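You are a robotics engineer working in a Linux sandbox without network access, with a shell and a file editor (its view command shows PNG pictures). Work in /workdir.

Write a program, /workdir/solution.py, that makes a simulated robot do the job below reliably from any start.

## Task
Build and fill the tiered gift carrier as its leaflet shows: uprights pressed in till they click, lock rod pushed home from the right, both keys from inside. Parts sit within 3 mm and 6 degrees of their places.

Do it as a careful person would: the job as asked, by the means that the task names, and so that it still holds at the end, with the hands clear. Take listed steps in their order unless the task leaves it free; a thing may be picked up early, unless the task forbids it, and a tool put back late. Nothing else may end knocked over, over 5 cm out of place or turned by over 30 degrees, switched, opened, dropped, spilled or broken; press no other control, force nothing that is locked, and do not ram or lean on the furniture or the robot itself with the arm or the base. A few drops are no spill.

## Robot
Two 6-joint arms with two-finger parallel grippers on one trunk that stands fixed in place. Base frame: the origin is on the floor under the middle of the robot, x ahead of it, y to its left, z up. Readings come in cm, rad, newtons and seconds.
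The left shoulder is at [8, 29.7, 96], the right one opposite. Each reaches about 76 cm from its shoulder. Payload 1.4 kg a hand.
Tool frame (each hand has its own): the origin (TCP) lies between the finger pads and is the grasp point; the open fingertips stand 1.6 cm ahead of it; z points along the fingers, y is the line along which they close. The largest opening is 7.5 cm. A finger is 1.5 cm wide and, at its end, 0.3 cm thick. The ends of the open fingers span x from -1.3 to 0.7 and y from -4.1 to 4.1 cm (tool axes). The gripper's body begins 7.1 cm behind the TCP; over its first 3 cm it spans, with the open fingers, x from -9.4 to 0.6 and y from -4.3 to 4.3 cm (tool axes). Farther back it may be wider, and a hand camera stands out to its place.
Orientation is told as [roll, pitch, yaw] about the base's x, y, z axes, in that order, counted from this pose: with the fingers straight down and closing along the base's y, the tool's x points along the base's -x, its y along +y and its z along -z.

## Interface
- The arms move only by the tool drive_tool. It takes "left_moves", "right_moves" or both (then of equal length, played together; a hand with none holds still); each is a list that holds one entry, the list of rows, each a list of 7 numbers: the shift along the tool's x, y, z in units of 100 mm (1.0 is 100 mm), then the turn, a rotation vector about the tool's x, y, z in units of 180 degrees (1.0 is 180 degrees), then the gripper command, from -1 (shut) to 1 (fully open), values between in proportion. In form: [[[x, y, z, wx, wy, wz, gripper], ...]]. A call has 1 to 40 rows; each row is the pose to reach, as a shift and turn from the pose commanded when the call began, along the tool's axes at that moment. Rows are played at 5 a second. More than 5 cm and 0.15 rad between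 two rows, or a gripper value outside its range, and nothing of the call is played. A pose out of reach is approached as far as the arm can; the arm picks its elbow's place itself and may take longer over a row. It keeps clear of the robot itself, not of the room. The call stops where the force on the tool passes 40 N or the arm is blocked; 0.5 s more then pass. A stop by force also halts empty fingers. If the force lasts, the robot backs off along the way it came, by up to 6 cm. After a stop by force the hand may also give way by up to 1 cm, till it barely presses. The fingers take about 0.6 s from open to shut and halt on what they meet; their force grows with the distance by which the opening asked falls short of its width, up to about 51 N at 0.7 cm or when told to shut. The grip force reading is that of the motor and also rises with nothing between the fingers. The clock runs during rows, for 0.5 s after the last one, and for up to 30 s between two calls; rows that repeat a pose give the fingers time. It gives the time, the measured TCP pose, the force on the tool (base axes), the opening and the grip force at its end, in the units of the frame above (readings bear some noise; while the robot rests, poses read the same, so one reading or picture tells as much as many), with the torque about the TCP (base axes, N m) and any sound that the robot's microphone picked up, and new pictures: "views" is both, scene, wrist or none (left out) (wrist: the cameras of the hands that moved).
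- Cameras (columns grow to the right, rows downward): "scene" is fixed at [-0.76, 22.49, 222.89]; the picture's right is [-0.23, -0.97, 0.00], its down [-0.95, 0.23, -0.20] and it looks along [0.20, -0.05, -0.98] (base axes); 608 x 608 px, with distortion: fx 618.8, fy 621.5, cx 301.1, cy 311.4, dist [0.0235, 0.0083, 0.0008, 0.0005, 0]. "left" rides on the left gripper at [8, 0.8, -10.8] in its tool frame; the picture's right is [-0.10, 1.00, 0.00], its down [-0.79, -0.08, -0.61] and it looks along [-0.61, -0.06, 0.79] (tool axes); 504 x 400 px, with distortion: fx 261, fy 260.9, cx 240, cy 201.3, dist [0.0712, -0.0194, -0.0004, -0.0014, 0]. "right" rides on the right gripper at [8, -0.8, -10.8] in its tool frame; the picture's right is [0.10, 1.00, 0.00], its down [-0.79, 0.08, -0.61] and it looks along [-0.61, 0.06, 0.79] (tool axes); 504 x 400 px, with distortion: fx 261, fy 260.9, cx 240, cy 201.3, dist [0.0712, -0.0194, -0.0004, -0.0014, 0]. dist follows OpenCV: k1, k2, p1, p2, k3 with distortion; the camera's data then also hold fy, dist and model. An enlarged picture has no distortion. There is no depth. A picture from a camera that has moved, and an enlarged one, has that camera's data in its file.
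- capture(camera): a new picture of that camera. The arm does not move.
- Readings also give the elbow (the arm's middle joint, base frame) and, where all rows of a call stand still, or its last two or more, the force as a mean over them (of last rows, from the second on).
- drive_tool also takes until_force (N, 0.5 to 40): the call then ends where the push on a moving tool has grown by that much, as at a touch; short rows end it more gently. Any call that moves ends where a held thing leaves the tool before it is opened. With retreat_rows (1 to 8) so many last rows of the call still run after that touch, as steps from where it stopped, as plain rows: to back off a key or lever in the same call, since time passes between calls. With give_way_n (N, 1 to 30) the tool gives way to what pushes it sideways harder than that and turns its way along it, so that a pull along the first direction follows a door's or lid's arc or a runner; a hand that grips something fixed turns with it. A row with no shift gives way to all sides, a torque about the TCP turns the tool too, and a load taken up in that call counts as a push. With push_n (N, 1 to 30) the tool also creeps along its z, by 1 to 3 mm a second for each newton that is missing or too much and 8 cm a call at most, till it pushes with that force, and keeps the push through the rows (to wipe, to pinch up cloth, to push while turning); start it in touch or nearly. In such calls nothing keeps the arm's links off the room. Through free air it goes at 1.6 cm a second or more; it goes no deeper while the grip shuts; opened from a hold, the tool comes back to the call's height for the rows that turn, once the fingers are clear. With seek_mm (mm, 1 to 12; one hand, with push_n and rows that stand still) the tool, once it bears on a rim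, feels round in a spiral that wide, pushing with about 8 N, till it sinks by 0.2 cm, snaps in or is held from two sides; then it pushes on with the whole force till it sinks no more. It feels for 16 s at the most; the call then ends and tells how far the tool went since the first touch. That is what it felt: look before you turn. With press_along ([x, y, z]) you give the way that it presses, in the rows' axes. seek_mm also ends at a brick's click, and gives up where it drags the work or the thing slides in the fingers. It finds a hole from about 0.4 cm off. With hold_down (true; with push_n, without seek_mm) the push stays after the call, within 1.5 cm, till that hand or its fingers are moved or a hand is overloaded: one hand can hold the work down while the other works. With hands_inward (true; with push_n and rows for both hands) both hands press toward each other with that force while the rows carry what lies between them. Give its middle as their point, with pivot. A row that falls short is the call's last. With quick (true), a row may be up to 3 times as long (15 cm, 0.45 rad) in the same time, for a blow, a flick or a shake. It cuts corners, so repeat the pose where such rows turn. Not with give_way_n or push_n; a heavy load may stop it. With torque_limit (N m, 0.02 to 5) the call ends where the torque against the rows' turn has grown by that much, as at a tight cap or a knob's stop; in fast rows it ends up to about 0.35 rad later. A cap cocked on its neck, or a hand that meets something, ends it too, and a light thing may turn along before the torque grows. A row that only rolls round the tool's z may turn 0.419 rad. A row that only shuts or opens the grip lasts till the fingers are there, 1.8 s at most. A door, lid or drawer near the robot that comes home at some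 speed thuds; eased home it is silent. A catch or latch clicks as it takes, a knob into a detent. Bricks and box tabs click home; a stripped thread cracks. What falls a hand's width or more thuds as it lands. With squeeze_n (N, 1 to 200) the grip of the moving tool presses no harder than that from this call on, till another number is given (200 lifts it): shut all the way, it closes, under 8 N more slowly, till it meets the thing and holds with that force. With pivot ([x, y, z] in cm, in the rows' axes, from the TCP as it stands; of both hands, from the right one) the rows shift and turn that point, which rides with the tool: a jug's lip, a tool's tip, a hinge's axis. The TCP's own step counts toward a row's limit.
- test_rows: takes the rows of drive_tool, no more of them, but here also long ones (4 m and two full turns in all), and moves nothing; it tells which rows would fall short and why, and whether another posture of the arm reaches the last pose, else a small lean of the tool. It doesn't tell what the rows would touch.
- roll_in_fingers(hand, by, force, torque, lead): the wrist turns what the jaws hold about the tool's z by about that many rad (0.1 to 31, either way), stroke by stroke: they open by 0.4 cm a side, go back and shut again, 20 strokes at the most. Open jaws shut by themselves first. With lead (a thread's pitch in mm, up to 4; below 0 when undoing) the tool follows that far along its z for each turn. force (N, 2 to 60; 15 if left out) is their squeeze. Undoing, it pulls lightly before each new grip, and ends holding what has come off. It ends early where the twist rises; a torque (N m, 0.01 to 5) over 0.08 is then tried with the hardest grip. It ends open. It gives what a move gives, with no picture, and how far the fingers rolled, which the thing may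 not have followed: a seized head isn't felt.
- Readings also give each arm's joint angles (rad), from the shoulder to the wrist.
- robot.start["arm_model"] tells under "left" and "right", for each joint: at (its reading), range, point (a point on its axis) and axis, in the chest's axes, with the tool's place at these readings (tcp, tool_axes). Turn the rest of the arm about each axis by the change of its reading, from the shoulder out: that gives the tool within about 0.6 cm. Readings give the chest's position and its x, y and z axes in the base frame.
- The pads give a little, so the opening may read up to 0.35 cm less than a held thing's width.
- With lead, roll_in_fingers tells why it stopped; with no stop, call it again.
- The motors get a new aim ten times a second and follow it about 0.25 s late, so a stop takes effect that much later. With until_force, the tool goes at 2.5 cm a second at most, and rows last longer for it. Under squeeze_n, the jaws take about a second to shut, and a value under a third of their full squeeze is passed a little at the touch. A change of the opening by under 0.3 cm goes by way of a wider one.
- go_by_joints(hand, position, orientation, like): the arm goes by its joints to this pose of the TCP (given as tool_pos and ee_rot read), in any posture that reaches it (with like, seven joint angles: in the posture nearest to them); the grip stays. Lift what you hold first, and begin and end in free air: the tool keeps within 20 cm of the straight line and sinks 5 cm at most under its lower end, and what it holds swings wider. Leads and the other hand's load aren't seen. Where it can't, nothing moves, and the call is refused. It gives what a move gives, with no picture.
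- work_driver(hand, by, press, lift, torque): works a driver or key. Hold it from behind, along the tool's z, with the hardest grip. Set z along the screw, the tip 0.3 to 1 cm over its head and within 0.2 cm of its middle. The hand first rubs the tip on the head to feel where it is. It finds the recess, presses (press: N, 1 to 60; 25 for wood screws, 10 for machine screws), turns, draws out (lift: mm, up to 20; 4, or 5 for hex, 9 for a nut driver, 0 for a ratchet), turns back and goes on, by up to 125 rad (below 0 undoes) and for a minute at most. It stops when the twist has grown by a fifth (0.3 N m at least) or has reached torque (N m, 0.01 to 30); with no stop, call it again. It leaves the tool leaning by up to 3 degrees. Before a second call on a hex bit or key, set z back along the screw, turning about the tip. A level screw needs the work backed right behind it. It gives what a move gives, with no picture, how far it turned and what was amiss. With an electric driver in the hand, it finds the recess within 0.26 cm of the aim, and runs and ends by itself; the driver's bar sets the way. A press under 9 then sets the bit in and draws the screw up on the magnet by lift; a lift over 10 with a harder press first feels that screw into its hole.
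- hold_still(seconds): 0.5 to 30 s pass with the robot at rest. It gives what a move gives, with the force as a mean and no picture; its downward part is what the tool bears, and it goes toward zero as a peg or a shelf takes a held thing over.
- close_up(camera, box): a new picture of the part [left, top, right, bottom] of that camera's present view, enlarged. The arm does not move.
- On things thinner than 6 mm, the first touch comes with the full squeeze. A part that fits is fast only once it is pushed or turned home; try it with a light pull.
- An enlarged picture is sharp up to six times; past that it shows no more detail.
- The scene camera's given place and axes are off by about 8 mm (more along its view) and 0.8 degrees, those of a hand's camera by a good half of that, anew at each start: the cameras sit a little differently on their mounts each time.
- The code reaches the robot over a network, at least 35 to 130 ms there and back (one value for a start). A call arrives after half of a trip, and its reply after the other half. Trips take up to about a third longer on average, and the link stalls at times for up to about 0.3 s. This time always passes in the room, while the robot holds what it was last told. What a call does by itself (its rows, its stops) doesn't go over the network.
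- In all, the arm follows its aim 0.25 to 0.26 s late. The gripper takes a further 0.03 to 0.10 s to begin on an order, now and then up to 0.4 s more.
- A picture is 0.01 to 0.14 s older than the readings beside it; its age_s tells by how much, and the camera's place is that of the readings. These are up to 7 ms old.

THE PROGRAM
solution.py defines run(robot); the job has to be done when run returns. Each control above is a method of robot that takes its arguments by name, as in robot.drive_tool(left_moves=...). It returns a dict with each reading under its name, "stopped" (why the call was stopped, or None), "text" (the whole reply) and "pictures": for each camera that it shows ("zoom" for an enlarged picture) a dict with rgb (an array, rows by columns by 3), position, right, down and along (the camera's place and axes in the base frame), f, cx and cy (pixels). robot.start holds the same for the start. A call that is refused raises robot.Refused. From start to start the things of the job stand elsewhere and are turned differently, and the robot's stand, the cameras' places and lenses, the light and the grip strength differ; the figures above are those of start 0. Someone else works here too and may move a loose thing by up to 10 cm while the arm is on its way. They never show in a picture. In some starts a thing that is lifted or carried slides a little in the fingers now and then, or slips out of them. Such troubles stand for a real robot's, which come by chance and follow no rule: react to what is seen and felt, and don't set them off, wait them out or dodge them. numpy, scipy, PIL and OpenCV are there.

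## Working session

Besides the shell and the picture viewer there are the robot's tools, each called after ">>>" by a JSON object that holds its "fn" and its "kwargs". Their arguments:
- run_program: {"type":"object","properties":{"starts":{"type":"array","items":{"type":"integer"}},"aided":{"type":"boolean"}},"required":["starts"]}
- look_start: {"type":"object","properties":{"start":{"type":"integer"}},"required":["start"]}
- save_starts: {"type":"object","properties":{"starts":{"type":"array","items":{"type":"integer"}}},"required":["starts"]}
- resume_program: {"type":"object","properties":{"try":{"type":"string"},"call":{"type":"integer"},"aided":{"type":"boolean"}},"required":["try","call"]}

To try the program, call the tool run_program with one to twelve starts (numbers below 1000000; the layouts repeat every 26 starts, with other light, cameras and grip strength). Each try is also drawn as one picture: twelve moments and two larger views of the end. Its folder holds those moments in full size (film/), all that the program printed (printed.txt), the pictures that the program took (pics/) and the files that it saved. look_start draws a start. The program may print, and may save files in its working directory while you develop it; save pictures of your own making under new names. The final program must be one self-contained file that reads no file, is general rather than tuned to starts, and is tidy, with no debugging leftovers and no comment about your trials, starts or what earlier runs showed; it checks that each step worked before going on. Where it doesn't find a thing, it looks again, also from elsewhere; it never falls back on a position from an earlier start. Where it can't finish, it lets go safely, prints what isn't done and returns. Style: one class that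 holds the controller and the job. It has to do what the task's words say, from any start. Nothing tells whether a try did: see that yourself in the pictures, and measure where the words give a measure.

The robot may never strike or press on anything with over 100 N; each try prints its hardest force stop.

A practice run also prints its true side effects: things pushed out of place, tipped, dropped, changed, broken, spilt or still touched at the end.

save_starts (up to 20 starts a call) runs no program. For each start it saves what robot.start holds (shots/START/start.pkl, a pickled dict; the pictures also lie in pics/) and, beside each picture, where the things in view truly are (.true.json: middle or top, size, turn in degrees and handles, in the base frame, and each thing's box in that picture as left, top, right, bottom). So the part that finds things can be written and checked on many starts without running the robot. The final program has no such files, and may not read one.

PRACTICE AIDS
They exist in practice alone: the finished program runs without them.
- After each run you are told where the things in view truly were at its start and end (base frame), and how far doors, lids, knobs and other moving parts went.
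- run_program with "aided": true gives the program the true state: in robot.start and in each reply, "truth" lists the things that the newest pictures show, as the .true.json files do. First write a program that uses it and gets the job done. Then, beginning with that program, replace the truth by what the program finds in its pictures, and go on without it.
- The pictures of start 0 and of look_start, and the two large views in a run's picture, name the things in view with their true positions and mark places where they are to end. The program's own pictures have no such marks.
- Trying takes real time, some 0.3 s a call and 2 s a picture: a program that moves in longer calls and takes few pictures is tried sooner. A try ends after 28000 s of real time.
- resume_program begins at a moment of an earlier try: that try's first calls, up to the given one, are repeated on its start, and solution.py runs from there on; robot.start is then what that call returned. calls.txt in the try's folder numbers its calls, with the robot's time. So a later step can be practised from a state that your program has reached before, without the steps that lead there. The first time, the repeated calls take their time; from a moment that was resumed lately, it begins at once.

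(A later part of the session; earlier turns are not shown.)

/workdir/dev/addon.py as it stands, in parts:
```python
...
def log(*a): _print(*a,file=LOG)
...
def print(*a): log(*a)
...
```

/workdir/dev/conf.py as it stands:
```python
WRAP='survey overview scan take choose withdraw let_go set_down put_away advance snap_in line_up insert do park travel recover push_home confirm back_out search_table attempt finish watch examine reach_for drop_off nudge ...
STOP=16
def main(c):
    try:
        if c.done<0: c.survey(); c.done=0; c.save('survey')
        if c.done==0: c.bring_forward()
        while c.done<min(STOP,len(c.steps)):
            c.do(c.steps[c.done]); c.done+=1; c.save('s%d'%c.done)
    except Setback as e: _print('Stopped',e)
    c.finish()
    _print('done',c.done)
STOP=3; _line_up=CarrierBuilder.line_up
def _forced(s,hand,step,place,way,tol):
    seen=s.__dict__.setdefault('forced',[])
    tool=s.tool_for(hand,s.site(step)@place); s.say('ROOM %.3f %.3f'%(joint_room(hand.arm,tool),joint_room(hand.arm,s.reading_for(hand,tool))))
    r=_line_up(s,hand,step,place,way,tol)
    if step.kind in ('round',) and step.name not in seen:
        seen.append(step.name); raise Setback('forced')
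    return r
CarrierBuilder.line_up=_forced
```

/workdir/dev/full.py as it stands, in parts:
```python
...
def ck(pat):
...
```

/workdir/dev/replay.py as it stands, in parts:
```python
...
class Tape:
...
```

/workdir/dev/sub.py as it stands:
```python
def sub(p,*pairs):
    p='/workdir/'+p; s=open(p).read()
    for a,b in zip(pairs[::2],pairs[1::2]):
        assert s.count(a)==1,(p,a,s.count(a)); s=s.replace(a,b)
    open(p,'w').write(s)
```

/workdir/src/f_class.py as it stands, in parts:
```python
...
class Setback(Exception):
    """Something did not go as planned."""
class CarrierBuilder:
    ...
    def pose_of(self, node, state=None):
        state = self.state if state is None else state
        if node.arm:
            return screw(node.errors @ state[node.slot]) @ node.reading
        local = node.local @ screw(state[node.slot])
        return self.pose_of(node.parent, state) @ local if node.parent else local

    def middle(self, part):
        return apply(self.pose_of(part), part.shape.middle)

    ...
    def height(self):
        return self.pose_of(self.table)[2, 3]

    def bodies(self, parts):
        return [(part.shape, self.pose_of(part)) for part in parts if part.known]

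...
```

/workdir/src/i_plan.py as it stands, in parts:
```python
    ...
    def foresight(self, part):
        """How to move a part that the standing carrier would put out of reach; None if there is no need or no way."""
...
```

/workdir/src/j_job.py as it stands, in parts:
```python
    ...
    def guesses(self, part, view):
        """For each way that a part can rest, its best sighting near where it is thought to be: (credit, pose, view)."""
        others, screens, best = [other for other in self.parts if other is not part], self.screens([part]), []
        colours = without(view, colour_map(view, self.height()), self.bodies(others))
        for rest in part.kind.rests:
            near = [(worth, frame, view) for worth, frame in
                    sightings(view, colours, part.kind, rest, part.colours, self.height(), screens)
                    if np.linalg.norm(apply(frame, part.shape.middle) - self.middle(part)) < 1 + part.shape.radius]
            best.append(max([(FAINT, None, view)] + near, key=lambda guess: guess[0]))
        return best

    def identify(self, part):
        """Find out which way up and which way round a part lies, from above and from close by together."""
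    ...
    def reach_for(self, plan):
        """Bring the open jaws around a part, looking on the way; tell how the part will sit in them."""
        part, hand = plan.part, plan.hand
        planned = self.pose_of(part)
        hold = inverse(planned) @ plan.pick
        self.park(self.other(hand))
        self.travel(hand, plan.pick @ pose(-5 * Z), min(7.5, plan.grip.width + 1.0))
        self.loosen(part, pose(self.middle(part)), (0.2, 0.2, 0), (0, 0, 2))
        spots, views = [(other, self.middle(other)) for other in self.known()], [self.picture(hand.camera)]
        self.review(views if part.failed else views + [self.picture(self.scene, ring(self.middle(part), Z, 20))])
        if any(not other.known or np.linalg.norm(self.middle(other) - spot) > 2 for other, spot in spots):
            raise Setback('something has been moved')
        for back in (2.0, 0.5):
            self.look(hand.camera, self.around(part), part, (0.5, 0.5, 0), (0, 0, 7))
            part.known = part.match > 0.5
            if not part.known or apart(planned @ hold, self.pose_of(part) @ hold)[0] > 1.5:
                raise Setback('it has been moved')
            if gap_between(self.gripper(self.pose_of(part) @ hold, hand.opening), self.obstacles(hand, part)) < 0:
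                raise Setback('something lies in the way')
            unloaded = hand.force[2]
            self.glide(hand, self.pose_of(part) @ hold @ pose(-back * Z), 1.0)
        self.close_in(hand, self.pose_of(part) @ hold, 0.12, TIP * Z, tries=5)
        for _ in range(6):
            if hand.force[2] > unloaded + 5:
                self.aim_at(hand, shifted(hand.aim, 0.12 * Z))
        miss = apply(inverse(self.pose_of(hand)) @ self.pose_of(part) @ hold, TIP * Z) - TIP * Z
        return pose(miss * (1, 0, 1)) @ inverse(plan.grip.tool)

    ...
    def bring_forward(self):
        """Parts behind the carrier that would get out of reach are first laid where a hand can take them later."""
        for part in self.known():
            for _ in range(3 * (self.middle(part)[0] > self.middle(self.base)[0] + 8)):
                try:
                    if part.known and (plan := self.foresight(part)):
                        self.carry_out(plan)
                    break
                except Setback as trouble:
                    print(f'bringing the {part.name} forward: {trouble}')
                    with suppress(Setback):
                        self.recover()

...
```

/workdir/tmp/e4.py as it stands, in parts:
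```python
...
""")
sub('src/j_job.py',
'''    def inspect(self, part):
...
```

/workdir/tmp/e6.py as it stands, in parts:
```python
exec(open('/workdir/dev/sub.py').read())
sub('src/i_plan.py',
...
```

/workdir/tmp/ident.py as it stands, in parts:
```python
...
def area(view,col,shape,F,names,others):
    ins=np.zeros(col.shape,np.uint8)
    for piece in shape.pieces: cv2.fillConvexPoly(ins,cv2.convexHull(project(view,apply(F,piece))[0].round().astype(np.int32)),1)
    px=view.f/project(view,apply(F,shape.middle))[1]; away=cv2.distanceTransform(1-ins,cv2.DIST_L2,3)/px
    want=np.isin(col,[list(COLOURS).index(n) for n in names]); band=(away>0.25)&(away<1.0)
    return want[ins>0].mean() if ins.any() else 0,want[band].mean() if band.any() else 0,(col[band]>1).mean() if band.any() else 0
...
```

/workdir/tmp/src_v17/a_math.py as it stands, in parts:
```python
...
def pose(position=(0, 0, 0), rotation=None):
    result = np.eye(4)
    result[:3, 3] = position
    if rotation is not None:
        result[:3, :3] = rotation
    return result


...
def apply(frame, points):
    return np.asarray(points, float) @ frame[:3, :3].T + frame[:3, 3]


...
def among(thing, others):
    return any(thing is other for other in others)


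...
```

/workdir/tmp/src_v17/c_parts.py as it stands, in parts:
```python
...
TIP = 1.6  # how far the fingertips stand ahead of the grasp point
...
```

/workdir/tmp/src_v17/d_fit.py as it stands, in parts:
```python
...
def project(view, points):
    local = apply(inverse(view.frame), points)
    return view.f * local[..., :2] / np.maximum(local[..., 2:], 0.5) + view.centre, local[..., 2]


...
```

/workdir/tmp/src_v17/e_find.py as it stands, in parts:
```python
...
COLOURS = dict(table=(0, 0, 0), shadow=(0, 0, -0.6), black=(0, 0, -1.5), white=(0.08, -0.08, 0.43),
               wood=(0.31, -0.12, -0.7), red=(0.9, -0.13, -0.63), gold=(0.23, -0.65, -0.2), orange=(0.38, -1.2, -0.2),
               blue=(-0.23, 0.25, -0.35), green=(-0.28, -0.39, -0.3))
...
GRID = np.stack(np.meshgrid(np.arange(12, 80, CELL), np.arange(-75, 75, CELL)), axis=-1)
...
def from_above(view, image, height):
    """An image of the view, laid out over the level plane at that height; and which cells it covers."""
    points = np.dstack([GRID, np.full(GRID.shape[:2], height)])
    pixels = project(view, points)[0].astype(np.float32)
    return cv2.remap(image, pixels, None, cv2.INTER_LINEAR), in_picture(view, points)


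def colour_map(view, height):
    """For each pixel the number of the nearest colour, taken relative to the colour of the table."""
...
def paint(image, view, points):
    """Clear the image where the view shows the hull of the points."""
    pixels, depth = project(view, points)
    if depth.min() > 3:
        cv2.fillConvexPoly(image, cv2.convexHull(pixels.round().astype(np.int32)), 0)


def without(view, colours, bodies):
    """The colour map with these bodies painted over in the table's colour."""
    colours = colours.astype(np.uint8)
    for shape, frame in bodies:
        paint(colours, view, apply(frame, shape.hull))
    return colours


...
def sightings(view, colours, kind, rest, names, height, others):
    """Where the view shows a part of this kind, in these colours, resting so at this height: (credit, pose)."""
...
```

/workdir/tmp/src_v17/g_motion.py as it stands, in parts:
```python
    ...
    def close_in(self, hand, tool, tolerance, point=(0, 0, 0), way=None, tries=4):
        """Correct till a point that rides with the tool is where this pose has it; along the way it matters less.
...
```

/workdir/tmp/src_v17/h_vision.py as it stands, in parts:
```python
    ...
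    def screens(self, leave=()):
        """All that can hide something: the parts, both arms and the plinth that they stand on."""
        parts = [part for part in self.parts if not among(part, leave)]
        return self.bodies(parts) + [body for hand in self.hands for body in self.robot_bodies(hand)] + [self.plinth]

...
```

```bash
cd /workdir && sed -n '/>recover/,/>do round/p' runs/050_start229/log.txt | grep -E "bar:|>do|>search|>scan|>overview|>recover|RETH" | sed 's/\(see [a-z]* f[0-9]*\).*\(bar:[^ ]*\).*/\1 \2/' | head -40; sed -n '/    def lay/,$p' src/h_vision.py
```

```text
  58  192.8  258 >recover
  60  195.4  260   >overview
  64  207.9  275     see scene f1345 bar:0.85/183(10.0)
  65  207.9  278     see scene f1345 bar:0.85/183(0.2)
  68  207.9  283     see scene f1412 bar:0.85/192(0.1)
  68  207.9  283     see scene f1353 bar:0.69/62(0.2)
  68  207.9  287   >search_table
  68  207.9  287 >do left upright
  74  227.2  304       see left f406 bar:0.54/283(1.6)
  74  227.2  304       see left f406 bar:0.54/283(1.7)
  95  258.7  355           RETHOUGHT arm
 108  277.1  385 >do right upright
 108  277.1  385   >recover
 108  277.1  385     >overview
 116  287.8  408       see scene f1412 bar:0.98/192(0.0)
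 116  287.8  409     >search_table
 123  314.3  434       see left f333 bar:0.69/257(2.7)
 132  344.0  465         see right f266 bar:0.97/60(3.8)
 132  344.0  465         see scene f2022 bar:0.98/97(0.1)
 133  344.0  469         see right f348 bar:0.89/5(0.2)
 135  347.9  471         see right f266 bar:0.90/39(0.5)
 144  356.8  481       see right f266 bar:0.94/34(1.9)
 147  368.0  499       see right f266 bar:0.98/180(3.0)
 147  368.0  499       see right f266 bar:0.98/180(3.0)
 149  369.7  503           see scene f3772 bar:0.97/125(0.1)
 153  372.3  508           see scene f3823 bar:0.98/112(0.1)
 163  382.6  523       see right f272 bar:0.94/193(0.5)
 164  382.6  525       see scene f3597 bar:0.98/141(0.0)
 165  384.8  527 >do round-welled tray
 187  426.6  581   >recover
 188  429.4  583     >overview
 189  429.4  586       see scene f1345 bar:0.99/53(0.1)
 189  429.4  587       see scene f1345 bar:0.98/56(0.1)
 189  429.4  587       RETHOUGHT arm
 190  429.4  590       see scene f1345 bar:0.98/54(0.1)
 193  429.4  595       see scene f1407 bar:0.98/56(0.0)
 193  429.4  596       see scene f1353 bar:0.95/24(0.1)
 196  441.7  609         see left f266 bar:0.82/62(2.2)
 203  448.6  618         see left f266 bar:0.70/140(1.6)
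 203  448.6  618     >overview
    def lay(self, part, frame, shift, swing, camera):
        """Take a part as lying on the table where a camera shows it: it shares the errors of that camera's pose."""
        rest = rest_of(part.kind, frame)
        spot = frame @ inverse(rest)
        point = pose((*spot[:2, 3], self.height()))
        yaw = yaw_of(spot) % (-math.pi if part is self.base else 2 * math.pi)
        frame = point @ flat(0, 0, 0, yaw) @ rest
        self.attach(part, self.table, frame, (shift, shift, 0.015), (0.1, 0.1, swing))
        rates = carried(inverse(point)) @ (self.rates_of(camera) - self.rates_of(self.table))
        sight = point[:3, 3] - self.pose_of(camera)[:3, 3]
        rates[:3] -= np.outer(sight / sight[2], rates[2])
        rates[3:5] = 0
        spread = np.eye(len(self.state))
        spread[part.slot] += carried(inverse(frame) @ point) @ rates
        self.doubt = spread @ self.doubt @ spread.T
```

```bash
cd /workdir && sed -n '1,/    def lay/p' src/h_vision.py; sed -n '/>recover/,/>do left/p' runs/050_start229/log.txt | grep -E "^ +6[4-8] " | cut -c1-330 | head -14; python3 tmp/v.py 500 050_start229:65 050_start229:74 050_start229:123
```

```text
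    # ------------------------------------------------------------ looking

    def picture(self, camera, points=None):
        """A new picture, enlarged so that it just holds the points."""
        size = camera.lens.size
        half, middle = size / 2, size / 2
        if points is not None:
            pixels, depths = project(Record(frame=self.pose_of(camera), **vars(camera.lens)), points)
            pixels, finest = np.clip(pixels, 0, size), 0.028 * camera.lens.f / max(depths.mean(), 1.0)
            half = min(max((np.ptp(pixels, axis=0) / size).max() + 0.04, 1 / 6, finest), 1) * size / 2
            middle = np.clip((pixels.min(0) + pixels.max(0)) / 2, half, size - half)
        box = np.r_[middle - half, middle + half].round().astype(int).tolist()
        reply = self.call('close_up', camera=camera.name, box=box)
        view = make_view(reply['pictures']['zoom'], self.pose_of(camera))
        view.camera = camera
        return view

    def screens(self, leave=()):
        """All that can hide something: the parts, both arms and the plinth that they stand on."""
        parts = [part for part in self.parts if not among(part, leave)]
        return self.bodies(parts) + [body for hand in self.hands for body in self.robot_bodies(hand)] + [self.plinth]

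    def haze_rates(self, view, node):
        """How a node seems to shift with the state: a hand's camera misjudges the distance of the hand's load."""
        hand, rates = view.camera.parent, np.zeros((3, len(self.state)))
        if hand and node is hand.load:
            rates[:, hand.haze.start] = node.kind.haze * unit(self.middle(node) - view.frame[:3, 3])
        return rates

    def see(self, view, nodes, least=0.55, others=None):
        """Fit the nodes' shapes to the view together and learn from those that match. Each is told its match."""
        view.frame = self.pose_of(view.camera)
        owners = visible_edges(view, self.bodies(nodes), self.screens(nodes) if others is None else others, -10)
        amounts = np.bincount(owners.owner, owners.weight, len(nodes))
        for node in nodes:
            node.match, node.amount = 0.0, 0.0
        nodes = [node for node, amount in zip(nodes, amounts) if amount > 6]
        if not nodes:
            return
        rates = np.array([self.rates_of(node) for node in nodes]) - self.rates_of(view.camera)
        hazes = np.array([self.haze_rates(view, node) for node in nodes])
        rates[:, :3] += hazes
        sizes, axes = np.linalg.eigh(self.doubt)
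        root = axes * np.sqrt(np.maximum(sizes, 0))
        sizes, axes = np.linalg.svd(np.vstack(rates) @ root, full_matrices=False)[1:]
        basis = root @ axes[sizes > 1e-5].T

        def posed(values):
            state = self.state + basis @ values
            back = view.frame @ inverse(self.pose_of(view.camera, state))
            return [(node.shape, shifted(back @ self.pose_of(node, state), haze @ state))
                    for node, haze in zip(nodes, hazes)]

        result = fit(view, posed, rates @ basis, self.screens(nodes) if others is None else others, least)
        if result:
            self.state = self.state + basis @ result.values
            self.doubt = self.doubt - basis @ (np.eye(len(result.values)) - result.spread) @ basis.T
            view.frame = self.pose_of(view.camera)
            for node, match, amount in zip(nodes, result.matches, result.amounts):
                node.match, node.amount = min(1.0, match / node.shape.clarity), amount

    def known(self):
        return [part for part in self.parts if part.known]

    def agreement(self, parts):
        """How much of the parts' edges the last view confirmed, and how much it should have shown."""
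        parts = [part for part in parts if part.known]
        return np.array([sum(part.match * part.amount for part in parts), sum(part.amount for part in parts)])

    def family(self, part):
        return [other for other in self.known() if other is part or other.parent is part]

    def unsettle(self, part, shifts, turns):
        """Grow the doubt about a part in the ways that it can have shifted."""
        if part.parent.arm:
            self.loosen(part, self.pose_of(part.parent) @ pose(Z), (0.4, 0.02, 0.4), (0.7, 8, 0.7))
        else:
            self.loosen(part, pose(self.middle(part)), shifts, turns)

    def reconsider(self, view, prior, witnesses, enough, good, doubt_more):
        """If enough of the witnesses shows and fits less than well, try with more doubt; keep what is clearly better.

        The prior is the estimate as it was before the view; it is returned with the doubt that proved right.
        """
        support, shown = self.agreement(witnesses)
        if shown < enough or support > good * shown:
            return prior
        steady, scores = (self.state, self.doubt), [(part.match, part.amount) for part in self.known()]
        self.state, self.doubt = prior[0], prior[1].copy()
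        doubt_more()
        looser = self.state, self.doubt
        self.see(view, self.known())
        better, visible = self.agreement(witnesses)
        if better > max(support + 2, (support / shown + 0.1) * visible, 0.55 * visible):
            return looser
        self.state, self.doubt = steady
        for part, score in zip(self.known(), scores):
            part.match, part.amount = score
        return prior

    def study(self, view, suspect=None, shifts=0.5, turns=7):
        """Learn from a view. A poor fit may mean that the suspect has shifted or that an arm is off its reading."""
        prior = self.state, self.doubt
        self.see(view, self.known())
        if suspect:
            prior = self.reconsider(view, prior, self.family(suspect), 8, 0.8,
                                    lambda: self.unsettle(suspect, shifts, turns))
        for hand in self.hands:
            witnesses = [part for part in self.known() if (part is hand.load) != (view.camera is hand.camera)]
            prior = self.reconsider(view, prior, witnesses, 25, 0.7, lambda: self.distrust(hand))

    def look(self, camera, points=None, suspect=None, shifts=0.5, turns=7):
        self.study(self.picture(camera, points), suspect, shifts, turns)

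    def blur(self, hand, tool, part, twists):
        """How much of the doubt (twists) about a part would be left after a picture taken with the tool there."""
        view = Record(frame=tool @ inverse(self.pose_of(hand)) @ self.pose_of(hand.camera), **vars(hand.camera.lens))
        screens = self.bodies(other for other in self.parts if other is not part) + self.gripper(tool, 6.0)
        edges = visible_edges(view, self.bodies([part]), screens + self.robot_bodies(self.other(hand)))
        rows = (edges.normals[:, None] @ edges.rates)[:, 0] @ twists
        return np.sqrt(np.trace(np.linalg.inv(rows.T @ (rows * edges.weight[:, None]) + np.eye(twists.shape[1]))))

    def sight_jaws(self, hand):
        """Learn how a camera sits on its hand from the open jaws."""
        tool = self.pose_of(hand)
        view = self.picture(hand.camera, apply(tool, corners((-2, -4.6, -2), (0.7, 4.6, 2.5))))
        jaws = [self.add_node(hand, inverse(tool) @ frame, shape=shape, known=True)
                for shape, frame in self.gripper(tool, hand.opening)[:2]]
        for jaw in jaws:
            self.loosen(jaw, tool, 0.04, 0.15)
        self.see(view, jaws, 0.5, [])

    def standing_at(self, point):
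        """The known parts that take up this spot of the table."""
        spot = np.array([[*point[:2], self.height() + 0.6]])
        boxes = [(part, block(part.shape.hull.min(0), part.shape.hull.max(0), 0)) for part in self.known()]
        return [part for part, box in boxes if gap_to(spot, [(box, self.pose_of(part))])[0] < 0.4]

    def admit(self, view, candidates, doubtful, frame, worth):
        """Take a sighting for one of the candidates, which are all alike; it ousts doubtful parts of less credit."""
        middle = apply(frame, candidates[0].shape.middle)
        rivals = self.standing_at(middle)
        for rival in rivals:
            if among(rival, candidates) and np.linalg.norm(self.middle(rival) - middle) < 2.5:
                rival.credit = max(rival.credit, worth)
        part = min(candidates, key=lambda part: part.known * (part.credit - 0.5 * among(part, rivals)))
        ousted = rivals + [part] if part.known else rivals
        if all(among(other, doubtful) and other.credit < worth - 0.03 for other in ousted):
            for other in ousted:
                other.known = False
            self.lay(part, frame, 0.5, 4, view.camera)
            self.see(view, [part], 0.5)
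            part.known, part.credit, part.unsure = part.match > 0.5, worth, self.surveyed and len(part.kind.rests) > 1

    def find(self, views):
        """Search the views for the parts that aren't known for sure, the large ones first."""
        for names in (('base', 'round', 'slotted', 'lid', 'bar', 'upright'), ('rod', 'finger', 'tin'), ('key',)):
            doubtful = [part for part in self.parts if part.name in names and not (part.known and part.credit > SURE)]
            sorts, found = {}, []
            for part in doubtful:
                sorts.setdefault((part.name, *part.colours), []).append(part)
            for view in views if sorts else ():
                view.frame, screens = self.pose_of(view.camera), self.screens(doubtful)
                settled = self.bodies(part for part in self.parts if not among(part, doubtful))
                colours = without(view, colour_map(view, self.height()), settled)
                for alike in sorts.values():
                    kind, wanted = alike[0].kind, alike[0].colours
                    fallen = self.surveyed and not all(part.known for part in alike)
                    for rest in kind.rests if fallen else [kind.rest]:
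                        found += [(worth, alike, view, inverse(view.frame) @ frame) for worth, frame in
                                  sightings(view, colours, kind, rest, wanted, self.height(), screens) if worth > FAINT]
            for worth, alike, view, local in sorted(found, key=lambda entry: -entry[0]):
                self.admit(view, alike, doubtful, self.pose_of(view.camera) @ local, worth)

    def lay(self, part, frame, shift, swing, camera):
  64  207.9  275     see scene f1345 1.0s base:0.97/563(0.3) upright:0.96/154(0.4) upright:0.93/147(0.5) round:0.97/494(0.4) tin:0.98/36(0.7) tin:0.96/89(0.6) tin:0.87/88(0.5) slotted:0.98/465(0.3) finger:0.70/11(0.3) finger:0.72/20(0.2) lid:0.96/366(0.3) rod:1.00/97(0.2) bar:0.85/183(10.0) key:0.97/35(0.4)
  65  207.9  278     see scene f1345 0.3s base:0.97/563(0.3) upright:0.96/154(0.3) upright:0.94/147(0.4) round:0.96/495(0.3) tin:0.98/36(0.5) tin:0.96/89(0.5) tin:0.85/88(0.4) slotted:0.98/465(0.2) finger:0.69/11(0.2) finger:0.72/20(0.2) lid:0.96/366(0.2) rod:1.00/97(0.2) bar:0.85/183(0.2) key:0.98/35(0.3)
  68  207.9  282     see scene f1471 0.1s upright:0.98/100(0.0) slotted:0.99/405(0.1) finger:0.91/82(0.1) finger:0.90/81(0.1) finger:0.98/85(0.1) rod:1.00/43(0.1) key:0.97/38(0.1) key:0.97/27(0.1)
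  68  207.9  283     see scene f1412 0.4s base:0.97/591(0.1) upright:0.97/162(0.2) upright:0.95/154(0.1) round:0.98/276(0.1) tin:0.90/92(0.1) slotted:0.98/489(0.2) finger:0.92/79(0.2) finger:0.90/78(0.2) finger:0.94/31(0.2) lid:0.96/90(0.0) rod:1.00/102(0.1) bar:0.85/192(0.1) key:0.98/36(0.2) key:0.97/26(0.2)
  68  207.9  283     see scene f1353 0.1s base:0.97/416(0.2) upright:0.95/146(0.2) round:0.97/498(0.3) tin:0.95/92(0.4) tin:0.99/93(0.4) tin:0.96/90(0.3) tin:0.89/88(0.3) lid:0.97/382(0.2) bar:0.69/62(0.2)
  68  207.9  287   >search_table
  68  207.9  287 >foresight bar
  68  207.9  287 plan None
  68  207.9  287 >do left upright
```

```bash
cd /workdir && sed -n '/>do left upright/,/>do round/p' runs/050_start229/log.txt | head -24 | cut -c1-200; grep -h "GUESS bar" runs/0[345]*/log.txt | head -20; grep -n "def sightings" -A48 src/*.py | cut -d- -f3-; grep -n "^FAINT\|^SURE" src/*.py
```

```text
  68  207.9  287 >do left upright
  68  207.9  287   >attempt left upright
  68  207.9  287     >identify bar
  68  207.9  287       >park left
  68  207.9  287       >park right
  69  207.9  291       GUESS bar scene [0.60 0.60]
  69  207.9  291       >park right
  69  207.9  291       >travel left [59.85 17.31 84.63] 
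  70  216.2  292         mv l 1 cmd [0.00 0.00 0.00] got [-0.11 -0.04 -0.02] lead [-0.09 -0.14 0.10] F [ 0.1  0.7 -0.1] op 7.45/7.50   
  73  227.2  302         mv l 43 cmd [54.48 -37.92 -15.26] got [54.44 -37.91 -14.94] lead [-0.06 -0.16 -0.21] F [-3.7  0.4 -0.1] op 7.45/7.50   
  74  227.2  303       GUESS bar left [0.60 0.60]
  74  227.2  304       see left f406 0.6s base:0.72/253(1.2) round:0.88/9(1.5) lid:0.91/113(1.9) rod:0.75/40(1.8) bar:0.54/283(1.6)
  74  227.2  304       see left f406 0.5s base:0.72/253(1.2) round:0.88/9(1.7) lid:0.91/113(2.0) rod:0.76/40(1.8) bar:0.54/283(1.7)
  74  227.2  304     >choose left upright 
  74  227.2  305     plan ('left', 'cost 1.01', '', 'w', 3.6, 'z', '[0.00 0.50 -0.87]')
  74  227.2  305     >take upright
  74  227.2  305       >reach_for upright
  74  227.2  305         >park right
  74  227.2  305         >travel left [41.36 15.03 80.21] 
  75  230.1  307           mv l 1 cmd [0.00 0.00 0.00] got [-0.01 -0.01 0.00] lead [-0.05 -0.15 -0.21] F [-0.6  1.  -0.5] op 4.55/4.60   
  76  235.2  312           mv l 19 cmd [-18.87 -2.54 -5.15] got [-18.84 -2.68 -5.33] lead [-0.08 -0.01 -0.04] F [-1.4  1.7 -0.1] op 4.55/4.60   
  78  235.2  314         see left f266 0.5s base:0.90/226(2.2) upright:0.89/169(2.2) round:0.92/98(2.4)
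  78  235.2  314         see scene f1982 0.1s base:0.91/474(0.2) upright:0.98/48(0.2) upright:0.92/123(0.3) round:0.98/426(0.2) tin:0.99/65(0.3) tin:0.97/106(0.3) slotted:0.99/52(0.2) lid:0.99/161(0.2
  79  235.2  320         see left f277 0.1s base:0.88/182(0.0) upright:0.89/173(0.1) round:0.93/92(0.1)
 197  585.7  531       GUESS bar scene [0.60 0.60]
 201  598.7  537       GUESS bar right [0.60 0.60]
 239  725.9  633       GUESS bar scene [0.60 0.60]
 243  739.1  642       GUESS bar right [0.60 0.60]
 297  845.9  760       GUESS bar scene [0.60 0.60]
 301  861.0  772       GUESS bar right [0.60 0.60]
  69  207.9  291       GUESS bar scene [0.60 0.60]
  74  227.2  303       GUESS bar left [0.60 0.60]
 117  287.8  415       GUESS bar scene [0.60 0.60]
 123  314.3  434       GUESS bar left [0.60 0.60]
src/e_find.py:99:def sightings(view, colours, kind, rest, names, height, others):
    """Where the view shows a part of this kind, in these colours, resting so at this height: (credit, pose)."""
    extent = np.ptp(apply(rest, kind.shape.hull), axis=0)
    wanted = np.isin(colours, [list(COLOURS).index(name) for name in names])
    layers, covered = from_above(view, np.float32(np.dstack([wanted, colours > 1])), height + extent[2] / 2)
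    if layers[..., 0].sum() * CELL ** 2 < 0.08 * extent[0] * extent[1]:
        return []
    left, top, width, depth = cv2.boundingRect((layers[..., 0] > 0.3).astype(np.uint8))
    window = np.s_[max(top - 9, 0):top + depth + 9, max(left - 9, 0):left + width + 9]
    sight = np.r_[GRID[layers[..., 0] > 0.3].mean(0), height] - view.frame[:3, 3]
    even = kind.even and rest is kind.rest
    yaws = np.arange(0, math.pi if even else 2 * math.pi, np.clip(0.6 * extent[:2].min() / extent.max(), 0.05, 0.25))
    scores = []
    for yaw in yaws:
        inside, around = stencils(kind.shape, flat(0, 0, -extent[2] / 2, yaw) @ rest, sight)
        scores.append(cv2.filter2D(layers[window][..., 0], -1, inside)
                      - 1.5 * cv2.filter2D(layers[window][..., 1], -1, around))
    best, headings, found = np.max(scores, axis=0) * covered[window], yaws[np.argmax(scores, axis=0)], []
    while best.max() > 0.25 and len(found) < 4:
        cell = np.unravel_index(best.argmax(), best.shape)
        spot, tries = GRID[window][cell], []
        for swing in ([0] if even else [0, math.pi]) + ([-0.4, 0.4] if extent.max() < 4 else []):
            frame = flat(*spot, height, headings[cell] + swing)
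            twists = freedom(frame, (0.5, 0.5, 0.2), (0.3, 0.3, 5 if extent.max() > 6 else 10))
            frame = fit_alone(view, kind.shape, frame @ rest, twists, others)
            tries.append((credit(view, wanted, kind.shape, frame, others), frame))
        found.append(max(tries, key=lambda entry: entry[0]))
        best[np.linalg.norm(GRID[window] - spot, axis=2) < max(2.5, 0.45 * extent[:2].max())] = 0
    return found
src/f_class.py:7:FAINT = 0.6  # the credit up to which a sighting is passed over
src/f_class.py:8:SURE = 0.87  # the credit from which on a part is not taken for anything else
```

View /workdir/tmp/a.jpg

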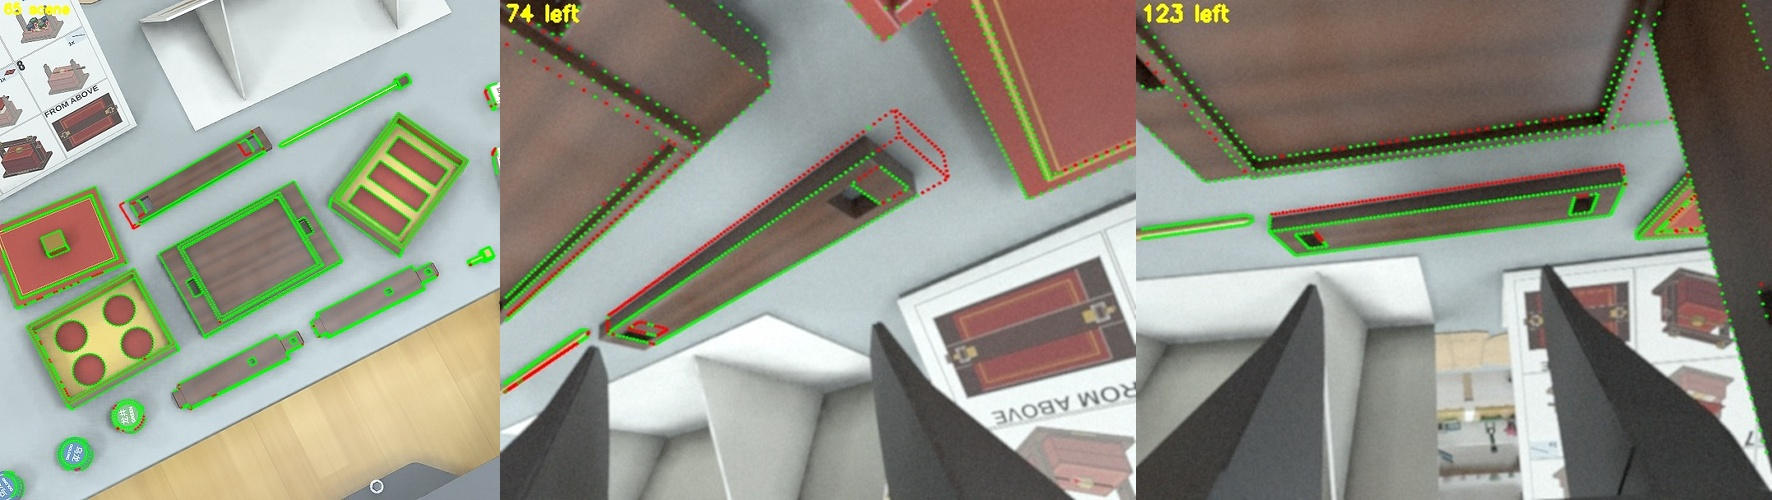

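```bash
cd /workdir && sed -n 1,98p src/e_find.py; sed -n 20,40p dev/full.py; cat > tmp/fo.py <<'EOF'
exec(open('/workdir/dev/replay.py').read())
c=ck('runs/050_start229/ck_0108_s1.pkl'); T=Tape('050_start229')
bar=[p for p in c.parts if p.name=='bar'][0]; bar.known=True; c.steps[0].part.known=False
for n in (69,117):
    view=T.view(c,n) ; 
    others=[o for o in c.parts if o is not bar]
    cm=colour_map(view,c.height()); colours=without(view,cm,c.bodies(others))
    print(n,np.bincount(cm.ravel()),np.bincount(colours.ravel()))
    for rest in bar.kind.rests:
        print([(round(w,2),np.round(apply(f,bar.shape.middle),1)) for w,f in sightings(view,colours,bar.kind,rest,bar.colours,c.height(),c.screens([bar]))],c.middle(bar),bar.shape.radius)
EOF
python3 tmp/fo.py
```

```text
# ---------------------------------------------------------------- finding things by their colour and outline

COLOURS = dict(table=(0, 0, 0), shadow=(0, 0, -0.6), black=(0, 0, -1.5), white=(0.08, -0.08, 0.43),
               wood=(0.31, -0.12, -0.7), red=(0.9, -0.13, -0.63), gold=(0.23, -0.65, -0.2), orange=(0.38, -1.2, -0.2),
               blue=(-0.23, 0.25, -0.35), green=(-0.28, -0.39, -0.3))
CELL = 0.3
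GRID = np.stack(np.meshgrid(np.arange(12, 80, CELL), np.arange(-75, 75, CELL)), axis=-1)


def cells(points):
    return ((points[..., :2] - GRID[0, 0]) / CELL).round().astype(np.int32)


def from_above(view, image, height):
    """An image of the view, laid out over the level plane at that height; and which cells it covers."""
    points = np.dstack([GRID, np.full(GRID.shape[:2], height)])
    pixels = project(view, points)[0].astype(np.float32)
    return cv2.remap(image, pixels, None, cv2.INTER_LINEAR), in_picture(view, points)


def colour_map(view, height):
    """For each pixel the number of the nearest colour, taken relative to the colour of the table."""
    tone = np.log(cv2.GaussianBlur(view.rgb, (0, 0), 0.7).astype(np.float32) + 8)
    colour = np.dstack([tone[..., 0] - tone[..., 1], tone[..., 2] - tone[..., 1], tone.mean(2)])
    plan, covered = from_above(view, colour, height)
    grey = plan[covered & (GRID[..., 0] > 25) & (GRID[..., 0] < 62)]
    grey = grey[(np.abs(grey[:, :2]).max(1) < 0.25) & (grey[:, 2] > 4.0)]
    colour -= np.median(grey, axis=0) if len(grey) > 100 else (-0.04, -0.02, 4.9)
    return np.argmin([(((colour - np.float32(entry)) * np.float32((1, 1, 0.4))) ** 2).sum(2)
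                      for entry in COLOURS.values()], axis=0)


def paint(image, view, points):
    """Clear the image where the view shows the hull of the points."""
    pixels, depth = project(view, points)
    if depth.min() > 3:
        cv2.fillConvexPoly(image, cv2.convexHull(pixels.round().astype(np.int32)), 0)


def without(view, colours, bodies):
    """The colour map with these bodies painted over in the table's colour."""
    colours = colours.astype(np.uint8)
    for shape, frame in bodies:
        paint(colours, view, apply(frame, shape.hull))
    return colours


def stencils(shape, frame, sight):
    """Filters that take the mean over the shape's outline, as seen along the sight line, and over a band around it."""
    size, fine = 2 * math.ceil((shape.radius + 4) / CELL) + 1, CELL / 3
    inside = np.zeros((3 * size, 3 * size), np.uint8)
    for piece in shape.pieces:
        points = apply(frame, piece)
        shadow = (points[:, :2] - points[:, 2:] * sight[:2] / sight[2]) / fine + 3 * size // 2
        cv2.fillConvexPoly(inside, cv2.convexHull(shadow.round().astype(np.int32)), 1)
    away = cv2.distanceTransform(1 - inside, cv2.DIST_L2, 3) * fine
    return [cv2.resize(np.float32(9 * area / area.sum()), (size, size), interpolation=cv2.INTER_AREA)
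            for area in (inside, (away > 0.5) & (away < 1.7))]


def print_shown(view, shape, frame, others):
    """Above 0 if the view shows print where a body has its label, below 0 if it shows that face plain."""
    eye, points = view.frame[:3, 3], apply(frame, shape.label)
    points = points[in_picture(view, points) & ~hidden(eye, points, others)]
    columns, rows = project(view, points)[0].round().astype(int).T
    slopes = np.hypot(*[slope[rows, columns] for slope in view.slopes]).max(1, initial=0)
    facing = np.clip(3 * frame[:3, 2] @ unit(eye - frame[:3, 3]) - 0.6, 0, 1)
    return facing * (np.clip(slopes / 0.03 - 0.5, 0, 1) - 0.2).sum() / len(shape.label)


def by_edges(view, shape, frame, others):
    """How well (0 to 1) the view bears out a body by its edges in all directions, and by its label."""
    edges = visible_edges(view, [(shape, frame)], others)
    if len(edges.owner) < 8:
        return 0.0
    steps, trust = edge_steps(view, edges, 1.5)
    support, amount = edges.weight * trust * (np.abs(steps) < 1.5), edges.weight.sum()
    match = support.sum() / max(amount, 5)
    due, found = ((edges.normals * weights[:, None]).T @ edges.normals for weights in (edges.weight, support))
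    weakest = np.linalg.eigvals(np.linalg.solve(due + np.eye(2), found + match * np.eye(2))).real.min()
    hull = apply(frame, shape.hull)
    shown = (in_picture(view, hull) & ~hidden(view.frame[:3, 3], hull, others)).mean()
    side_up = 1 if shape.label is None else min(1, 0.9 + print_shown(view, shape, frame, others))
    return (match + weakest) / 2 * (0.55 + 0.45 * shown) * min(1, 0.6 + amount / 60) * side_up


def credit(view, wanted, shape, frame, others):
    """How well (0 to 1) the view bears out a body, by its edges and by the wanted colour."""
    outside = np.ones(wanted.shape, np.uint8)
    for piece in shape.pieces:
        paint(outside, view, apply(frame, piece))
    away = cv2.distanceTransform(outside, cv2.DIST_L2, 3) * project(view, apply(frame, shape.middle))[1] / view.f
    filled, spilt = (wanted[area].sum() / max(area.sum(), 1) for area in (away == 0, (away > 0.25) & (away < 1)))
    return by_edges(view, shape, frame, others) * min(1, 0.5 + filled) * (1 - spilt)


    R=raw(run); e=[e for e in R if e['n']==n and e['name']=='close_up'][0]; c.note([x['r'] for x in R if x['n']<n and x['name']=='drive_tool'][-1])
    k=[x['n'] for x in R if x['name']=='close_up'].index(n); d=glob.glob('/workdir/runs/%s*'%run)[0]
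    f=sorted(glob.glob(d+'/pics/*zoom.json'),key=lambda f:int(os.path.basename(f).split('_')[0]))[-len([x for x in R if x['name']=='close_up']):][k]
    p=json.load(open(f)); p['rgb']=cv2.imread(f[:-4]+'png')[...,::-1]; cam=c.scene if e['kw']['camera']=='scene' else [h.camera for h in c.hands if h.name==e['kw']['camera']][0]
    v=make_view(p,c.pose_of(cam)); v.camera=cam; return v
def wire(view,bodies,im=None,col=(0,255,255)):
    if im is None: im=(255*(view.rgb[...,::-1]/255.)**0.7).astype(np.uint8).copy()
    for shape,F in bodies:
        for piece in shape.pieces:
            u,dp=project(view,apply(F,piece))
            if dp.min()>2: cv2.polylines(im,[cv2.convexHull(u.round().astype(np.int32))],True,col,1,cv2.LINE_AA)
    return im
69 [239881  10778    231  69319   7333  24564   7890      6   7073   2589] [284668   6167      0  67380   4396     11     32      0   6977     33]
[] [68.557 10.022 74.685] 10.866922287382016
[] [68.557 10.022 74.685] 10.866922287382016
117 [240198  11121    153  74410   6961  21328   6550      6   7261   1676] [280804   4631      0  72528   4389     11     36      0   7241     24]
[] [68.557 10.022 74.685] 10.866922287382016
[] [68.557 10.022 74.685] 10.866922287382016
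```

```bash
cd /workdir && grep -l "GUESS" runs/0[45]*/log.txt | while read f; do echo $f $(grep -c GUESS $f) $(grep GUESS $f | grep -cE "\[(0.60 ?)+\]"); done; grep -h GUESS runs/04*/log.txt | awk '{print $5,$6,$7,$8,$9,$10,$11}' | grep -E "\[(0.60 ?)+\]" | sort | uniq -c; cat > tmp/fo.py <<'EOF'
exec(open('/workdir/dev/replay.py').read())
c=ck('runs/050_start229/ck_0108_s1.pkl'); T=Tape('050_start229')
bar=[p for p in c.parts if p.name=='bar'][0]; bar.known=True; c.steps[0].part.known=False
def ref(view,bodies,far):
    tone=np.log(cv2.GaussianBlur(view.rgb,(0,0),0.7).astype(np.float32)+8)
    colour=np.dstack([tone[...,0]-tone[...,1],tone[...,2]-tone[...,1],tone.mean(2)])
    free=without(view,np.ones(view.rgb.shape[:2]),bodies)
    plan,covered=from_above(view,colour*free[...,None],c.height())
    grey=plan[covered&(GRID[...,0]>25)&(GRID[...,0]<far)]; grey=grey[(np.abs(grey[:,:2]).max(1)<0.25)&(grey[:,2]>4.0)]
    return len(grey),np.round(np.median(grey,axis=0),2) if len(grey) else None
for n in (66,67,68,69,74,117,123):
    view=T.view(c,n); others=c.bodies([o for o in c.parts if o is not bar])
    print(n,view.camera.name,ref(view,[],62),ref(view,others,62),ref(view,others,70))
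EOF
python3 tmp/fo.py
```

```text
runs/040_start210/log.txt 2 0
runs/040_start212/log.txt 2 0
runs/040_start213/log.txt 4 0
runs/040_start216/log.txt 6 1
runs/044_start221/log.txt 4 0
runs/047_start240/log.txt 4 1
runs/048_start218/log.txt 2 0
runs/048_start238/log.txt 8 8
runs/048_start240/log.txt 4 0
runs/050_start229/log.txt 4 4
      3 bar right [0.60 0.60]   
      3 bar scene [0.60 0.60]   
      1 finger right [0.60 0.60 0.60 0.60] 
      1 tin right [0.60 0.60 0.60]  
      1 upright left [0.60 0.60]   
      1 upright scene [0.60 0.60]   
66 scene (10508, array([-0.09,  0.02,  5.22], dtype=float32)) (9121, array([-0.09,  0.02,  5.23], dtype=float32)) (11815, array([-0.1 ,  0.02,  5.21], dtype=float32))
67 scene (18390, array([-0.09,  0.02,  5.13], dtype=float32)) (13191, array([-0.09,  0.03,  5.2 ], dtype=float32)) (17723, array([-0.09,  0.02,  5.19], dtype=float32))
68 scene (17679, array([-0.1 ,  0.02,  5.23], dtype=float32)) (14652, array([-0.1 ,  0.03,  5.26], dtype=float32)) (18327, array([-0.1 ,  0.02,  5.25], dtype=float32))
69 scene (4135, array([ 0.16, -0.06,  4.56], dtype=float32)) (1160, array([-0.1 ,  0.03,  5.  ], dtype=float32)) (3906, array([-0.09,  0.02,  5.11], dtype=float32))
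74 left (731, array([ 0.21, -0.11,  4.47], dtype=float32)) (55, array([-0.09,  0.01,  4.85], dtype=float32)) (2560, array([-0.09,  0.01,  5.1 ], dtype=float32))
117 scene (4108, array([ 0.16, -0.06,  4.54], dtype=float32)) (1178, array([-0.09,  0.03,  4.98], dtype=float32)) (4005, array([-0.09,  0.02,  5.11], dtype=float32))
123 left (892, array([ 0.2 , -0.1 ,  4.32], dtype=float32)) (27, array([-0.09,  0.02,  5.15], dtype=float32)) (1913, array([-0.09,  0.01,  4.94], dtype=float32))
```

```bash
cd /workdir && cat > tmp/ed.py <<'EOF'
exec(open('dev/sub.py').read())
s=open('src/e_find.py').read()
a=s.index('def colour_map'); b=s.index('def stencils')
s=s[:a]+'''def paint(image, view, points):
    """Clear the image where the view shows the hull of the points."""
    pixels, depth = project(view, points)
    if depth.min() > 3:
        cv2.fillConvexPoly(image, cv2.convexHull(pixels.round().astype(np.int32)), 0)


def colour_map(view, height, farthest, bodies):
    """For each pixel the number of the nearest colour, relative to the bare table's; the bodies count as table."""
    bare = np.ones(view.rgb.shape[:2], np.uint8)
    for shape, frame in bodies:
        paint(bare, view, apply(frame, shape.hull))
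    tone = np.log(cv2.GaussianBlur(view.rgb, (0, 0), 0.7).astype(np.float32) + 8)
    colour = np.dstack([tone[..., 0] - tone[..., 1], tone[..., 2] - tone[..., 1], tone.mean(2)])
    plan, covered = from_above(view, colour * bare[..., None], height)
    grey = plan[covered & (GRID[..., 0] > 25) & (GRID[..., 0] < farthest)]
    grey = grey[(np.abs(grey[:, :2]).max(1) < 0.25) & (grey[:, 2] > 4.0)]
    colour -= np.median(grey, axis=0) if len(grey) > 100 else (-0.04, -0.02, 4.9)
    return bare * np.argmin([(((colour - np.float32(entry)) * np.float32((1, 1, 0.4))) ** 2).sum(2)
                             for entry in COLOURS.values()], axis=0)


'''+s[b:]
open('src/e_find.py','w').write(s)
sub('src/h_vision.py', """    def find(self, views):""", """    def colours_in(self, view, sought):
        \"\"\"The view's colour map, with the known parts that aren't sought left out.\"\"\"
        farthest = 62 if self.area is None else max(62, self.area[1][0])
        others = self.bodies(part for part in self.parts if not among(part, sought))
        return colour_map(view, self.height(), farthest, others)

    def find(self, views):""",
"""                view.frame, screens = self.pose_of(view.camera), self.screens(doubtful)
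                settled = self.bodies(part for part in self.parts if not among(part, doubtful))
                colours = without(view, colour_map(view, self.height()), settled)
""", """                view.frame = self.pose_of(view.camera)
                colours, screens = self.colours_in(view, doubtful), self.screens(doubtful)
""")
sub('src/j_job.py', """        others, screens, best = [other for other in self.parts if other is not part], self.screens([part]), []
        colours = without(view, colour_map(view, self.height()), self.bodies(others))
""", """        colours, screens, best = self.colours_in(view, [part]), self.screens([part]), []
""",
"""            unloaded = hand.force[2]
""", """            if back < 2:
                self.close_in(hand, self.pose_of(part) @ hold @ pose(-2 * Z), 0.2, TIP * Z, plan.pick[:3, 2], tries=3)
            unloaded = hand.force[2]
""",
"""            for _ in range(3 * (self.middle(part)[0] > self.middle(self.base)[0] + 8)):
                try:
                    if part.known and (plan := self.foresight(part)):
""", """            for _ in range(5 * (self.middle(part)[0] > self.middle(self.base)[0] + 8)):
                try:
                    if part.unsure:
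                        self.identify(part)
                    if not part.known:
                        raise Setback('it is not found')
                    if plan := self.foresight(part):
""")
EOF
python3 tmp/ed.py && grep -n "without(\|colour_map(" src/*.py; cp dev/conf_full.py dev/conf.py; echo "STOP=0" >> dev/conf.py; ./mk.sh; cat > tmp/fo.py <<'EOF'
exec(open('/workdir/dev/replay.py').read())
c=ck('runs/050_start229/ck_0108_s1.pkl'); T=Tape('050_start229')
bar=[p for p in c.parts if p.name=='bar'][0]; bar.known=True; c.steps[0].part.known=False
for n in (69,74,117,123):
    view=T.view(c,n); print(n,[(round(w,2),None if f is None else np.round(apply(f,bar.shape.middle),1)) for w,f,_ in c.guesses(bar,view)])
EOF
python3 tmp/fo.py; head -30 tmp/surv5.py
```

```text
src/e_find.py:30:def colour_map(view, height, farthest, bodies):
src/h_vision.py:160:        return colour_map(view, self.height(), farthest, others)
2340 solution.py
69 [(np.float64(0.98), array([68.6,  8.7, 74.7])), (0.6, None)]
74 [(np.float64(0.73), array([68.6,  8.4, 74.6])), (0.6, None)]
117 [(np.float64(0.97), array([68.6,  8.7, 74.7])), (0.6, None)]
123 [(np.float64(0.69), array([68.7,  8.9, 74.5])), (0.6, None)]
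exec(open('/workdir/dev/replay.py').read()); import sys,copy
cache='/workdir/tmp/s4_%s.pkl'; ims=[]
_settle=settle
def settle(view,posed,tw,o,values,h):
    r=_settle(view,posed,tw,o,values,h)
    if LOUD and r: print('  merit %.2f |v| %.1f -> %.1f moved %.1f'%(r.merit,np.linalg.norm(values),np.linalg.norm(r.values),np.linalg.norm(r.values-values)),r.matches.round(2))
    return r
for run in sys.argv[1:]:
    t=Tape(run); c=CarrierBuilder(t); n1=int(os.path.basename(sorted(glob.glob(t.d+'/ck_*'))[0]).split('_')[1])
    S=[x for x in t.shots() if 2<x[0]<n1]
    c.state,c.doubt,P=pickle.load(open(cache%run,'rb'))
    for p,(l,k) in zip(c.parts,P): p.local,p.known=l,k
    for n,cam in S[3:6]:
        v=t.view(c,n); LOUD=n==S[5][0]; c.see(v,c.known())
    print(run,scores(c)); ims.append(cv2.resize(draw(v,c.bodies(c.parts),[]),None,fx=1.4,fy=1.4))
cv2.imwrite('/workdir/tmp/a.jpg',np.hstack(ims))
```

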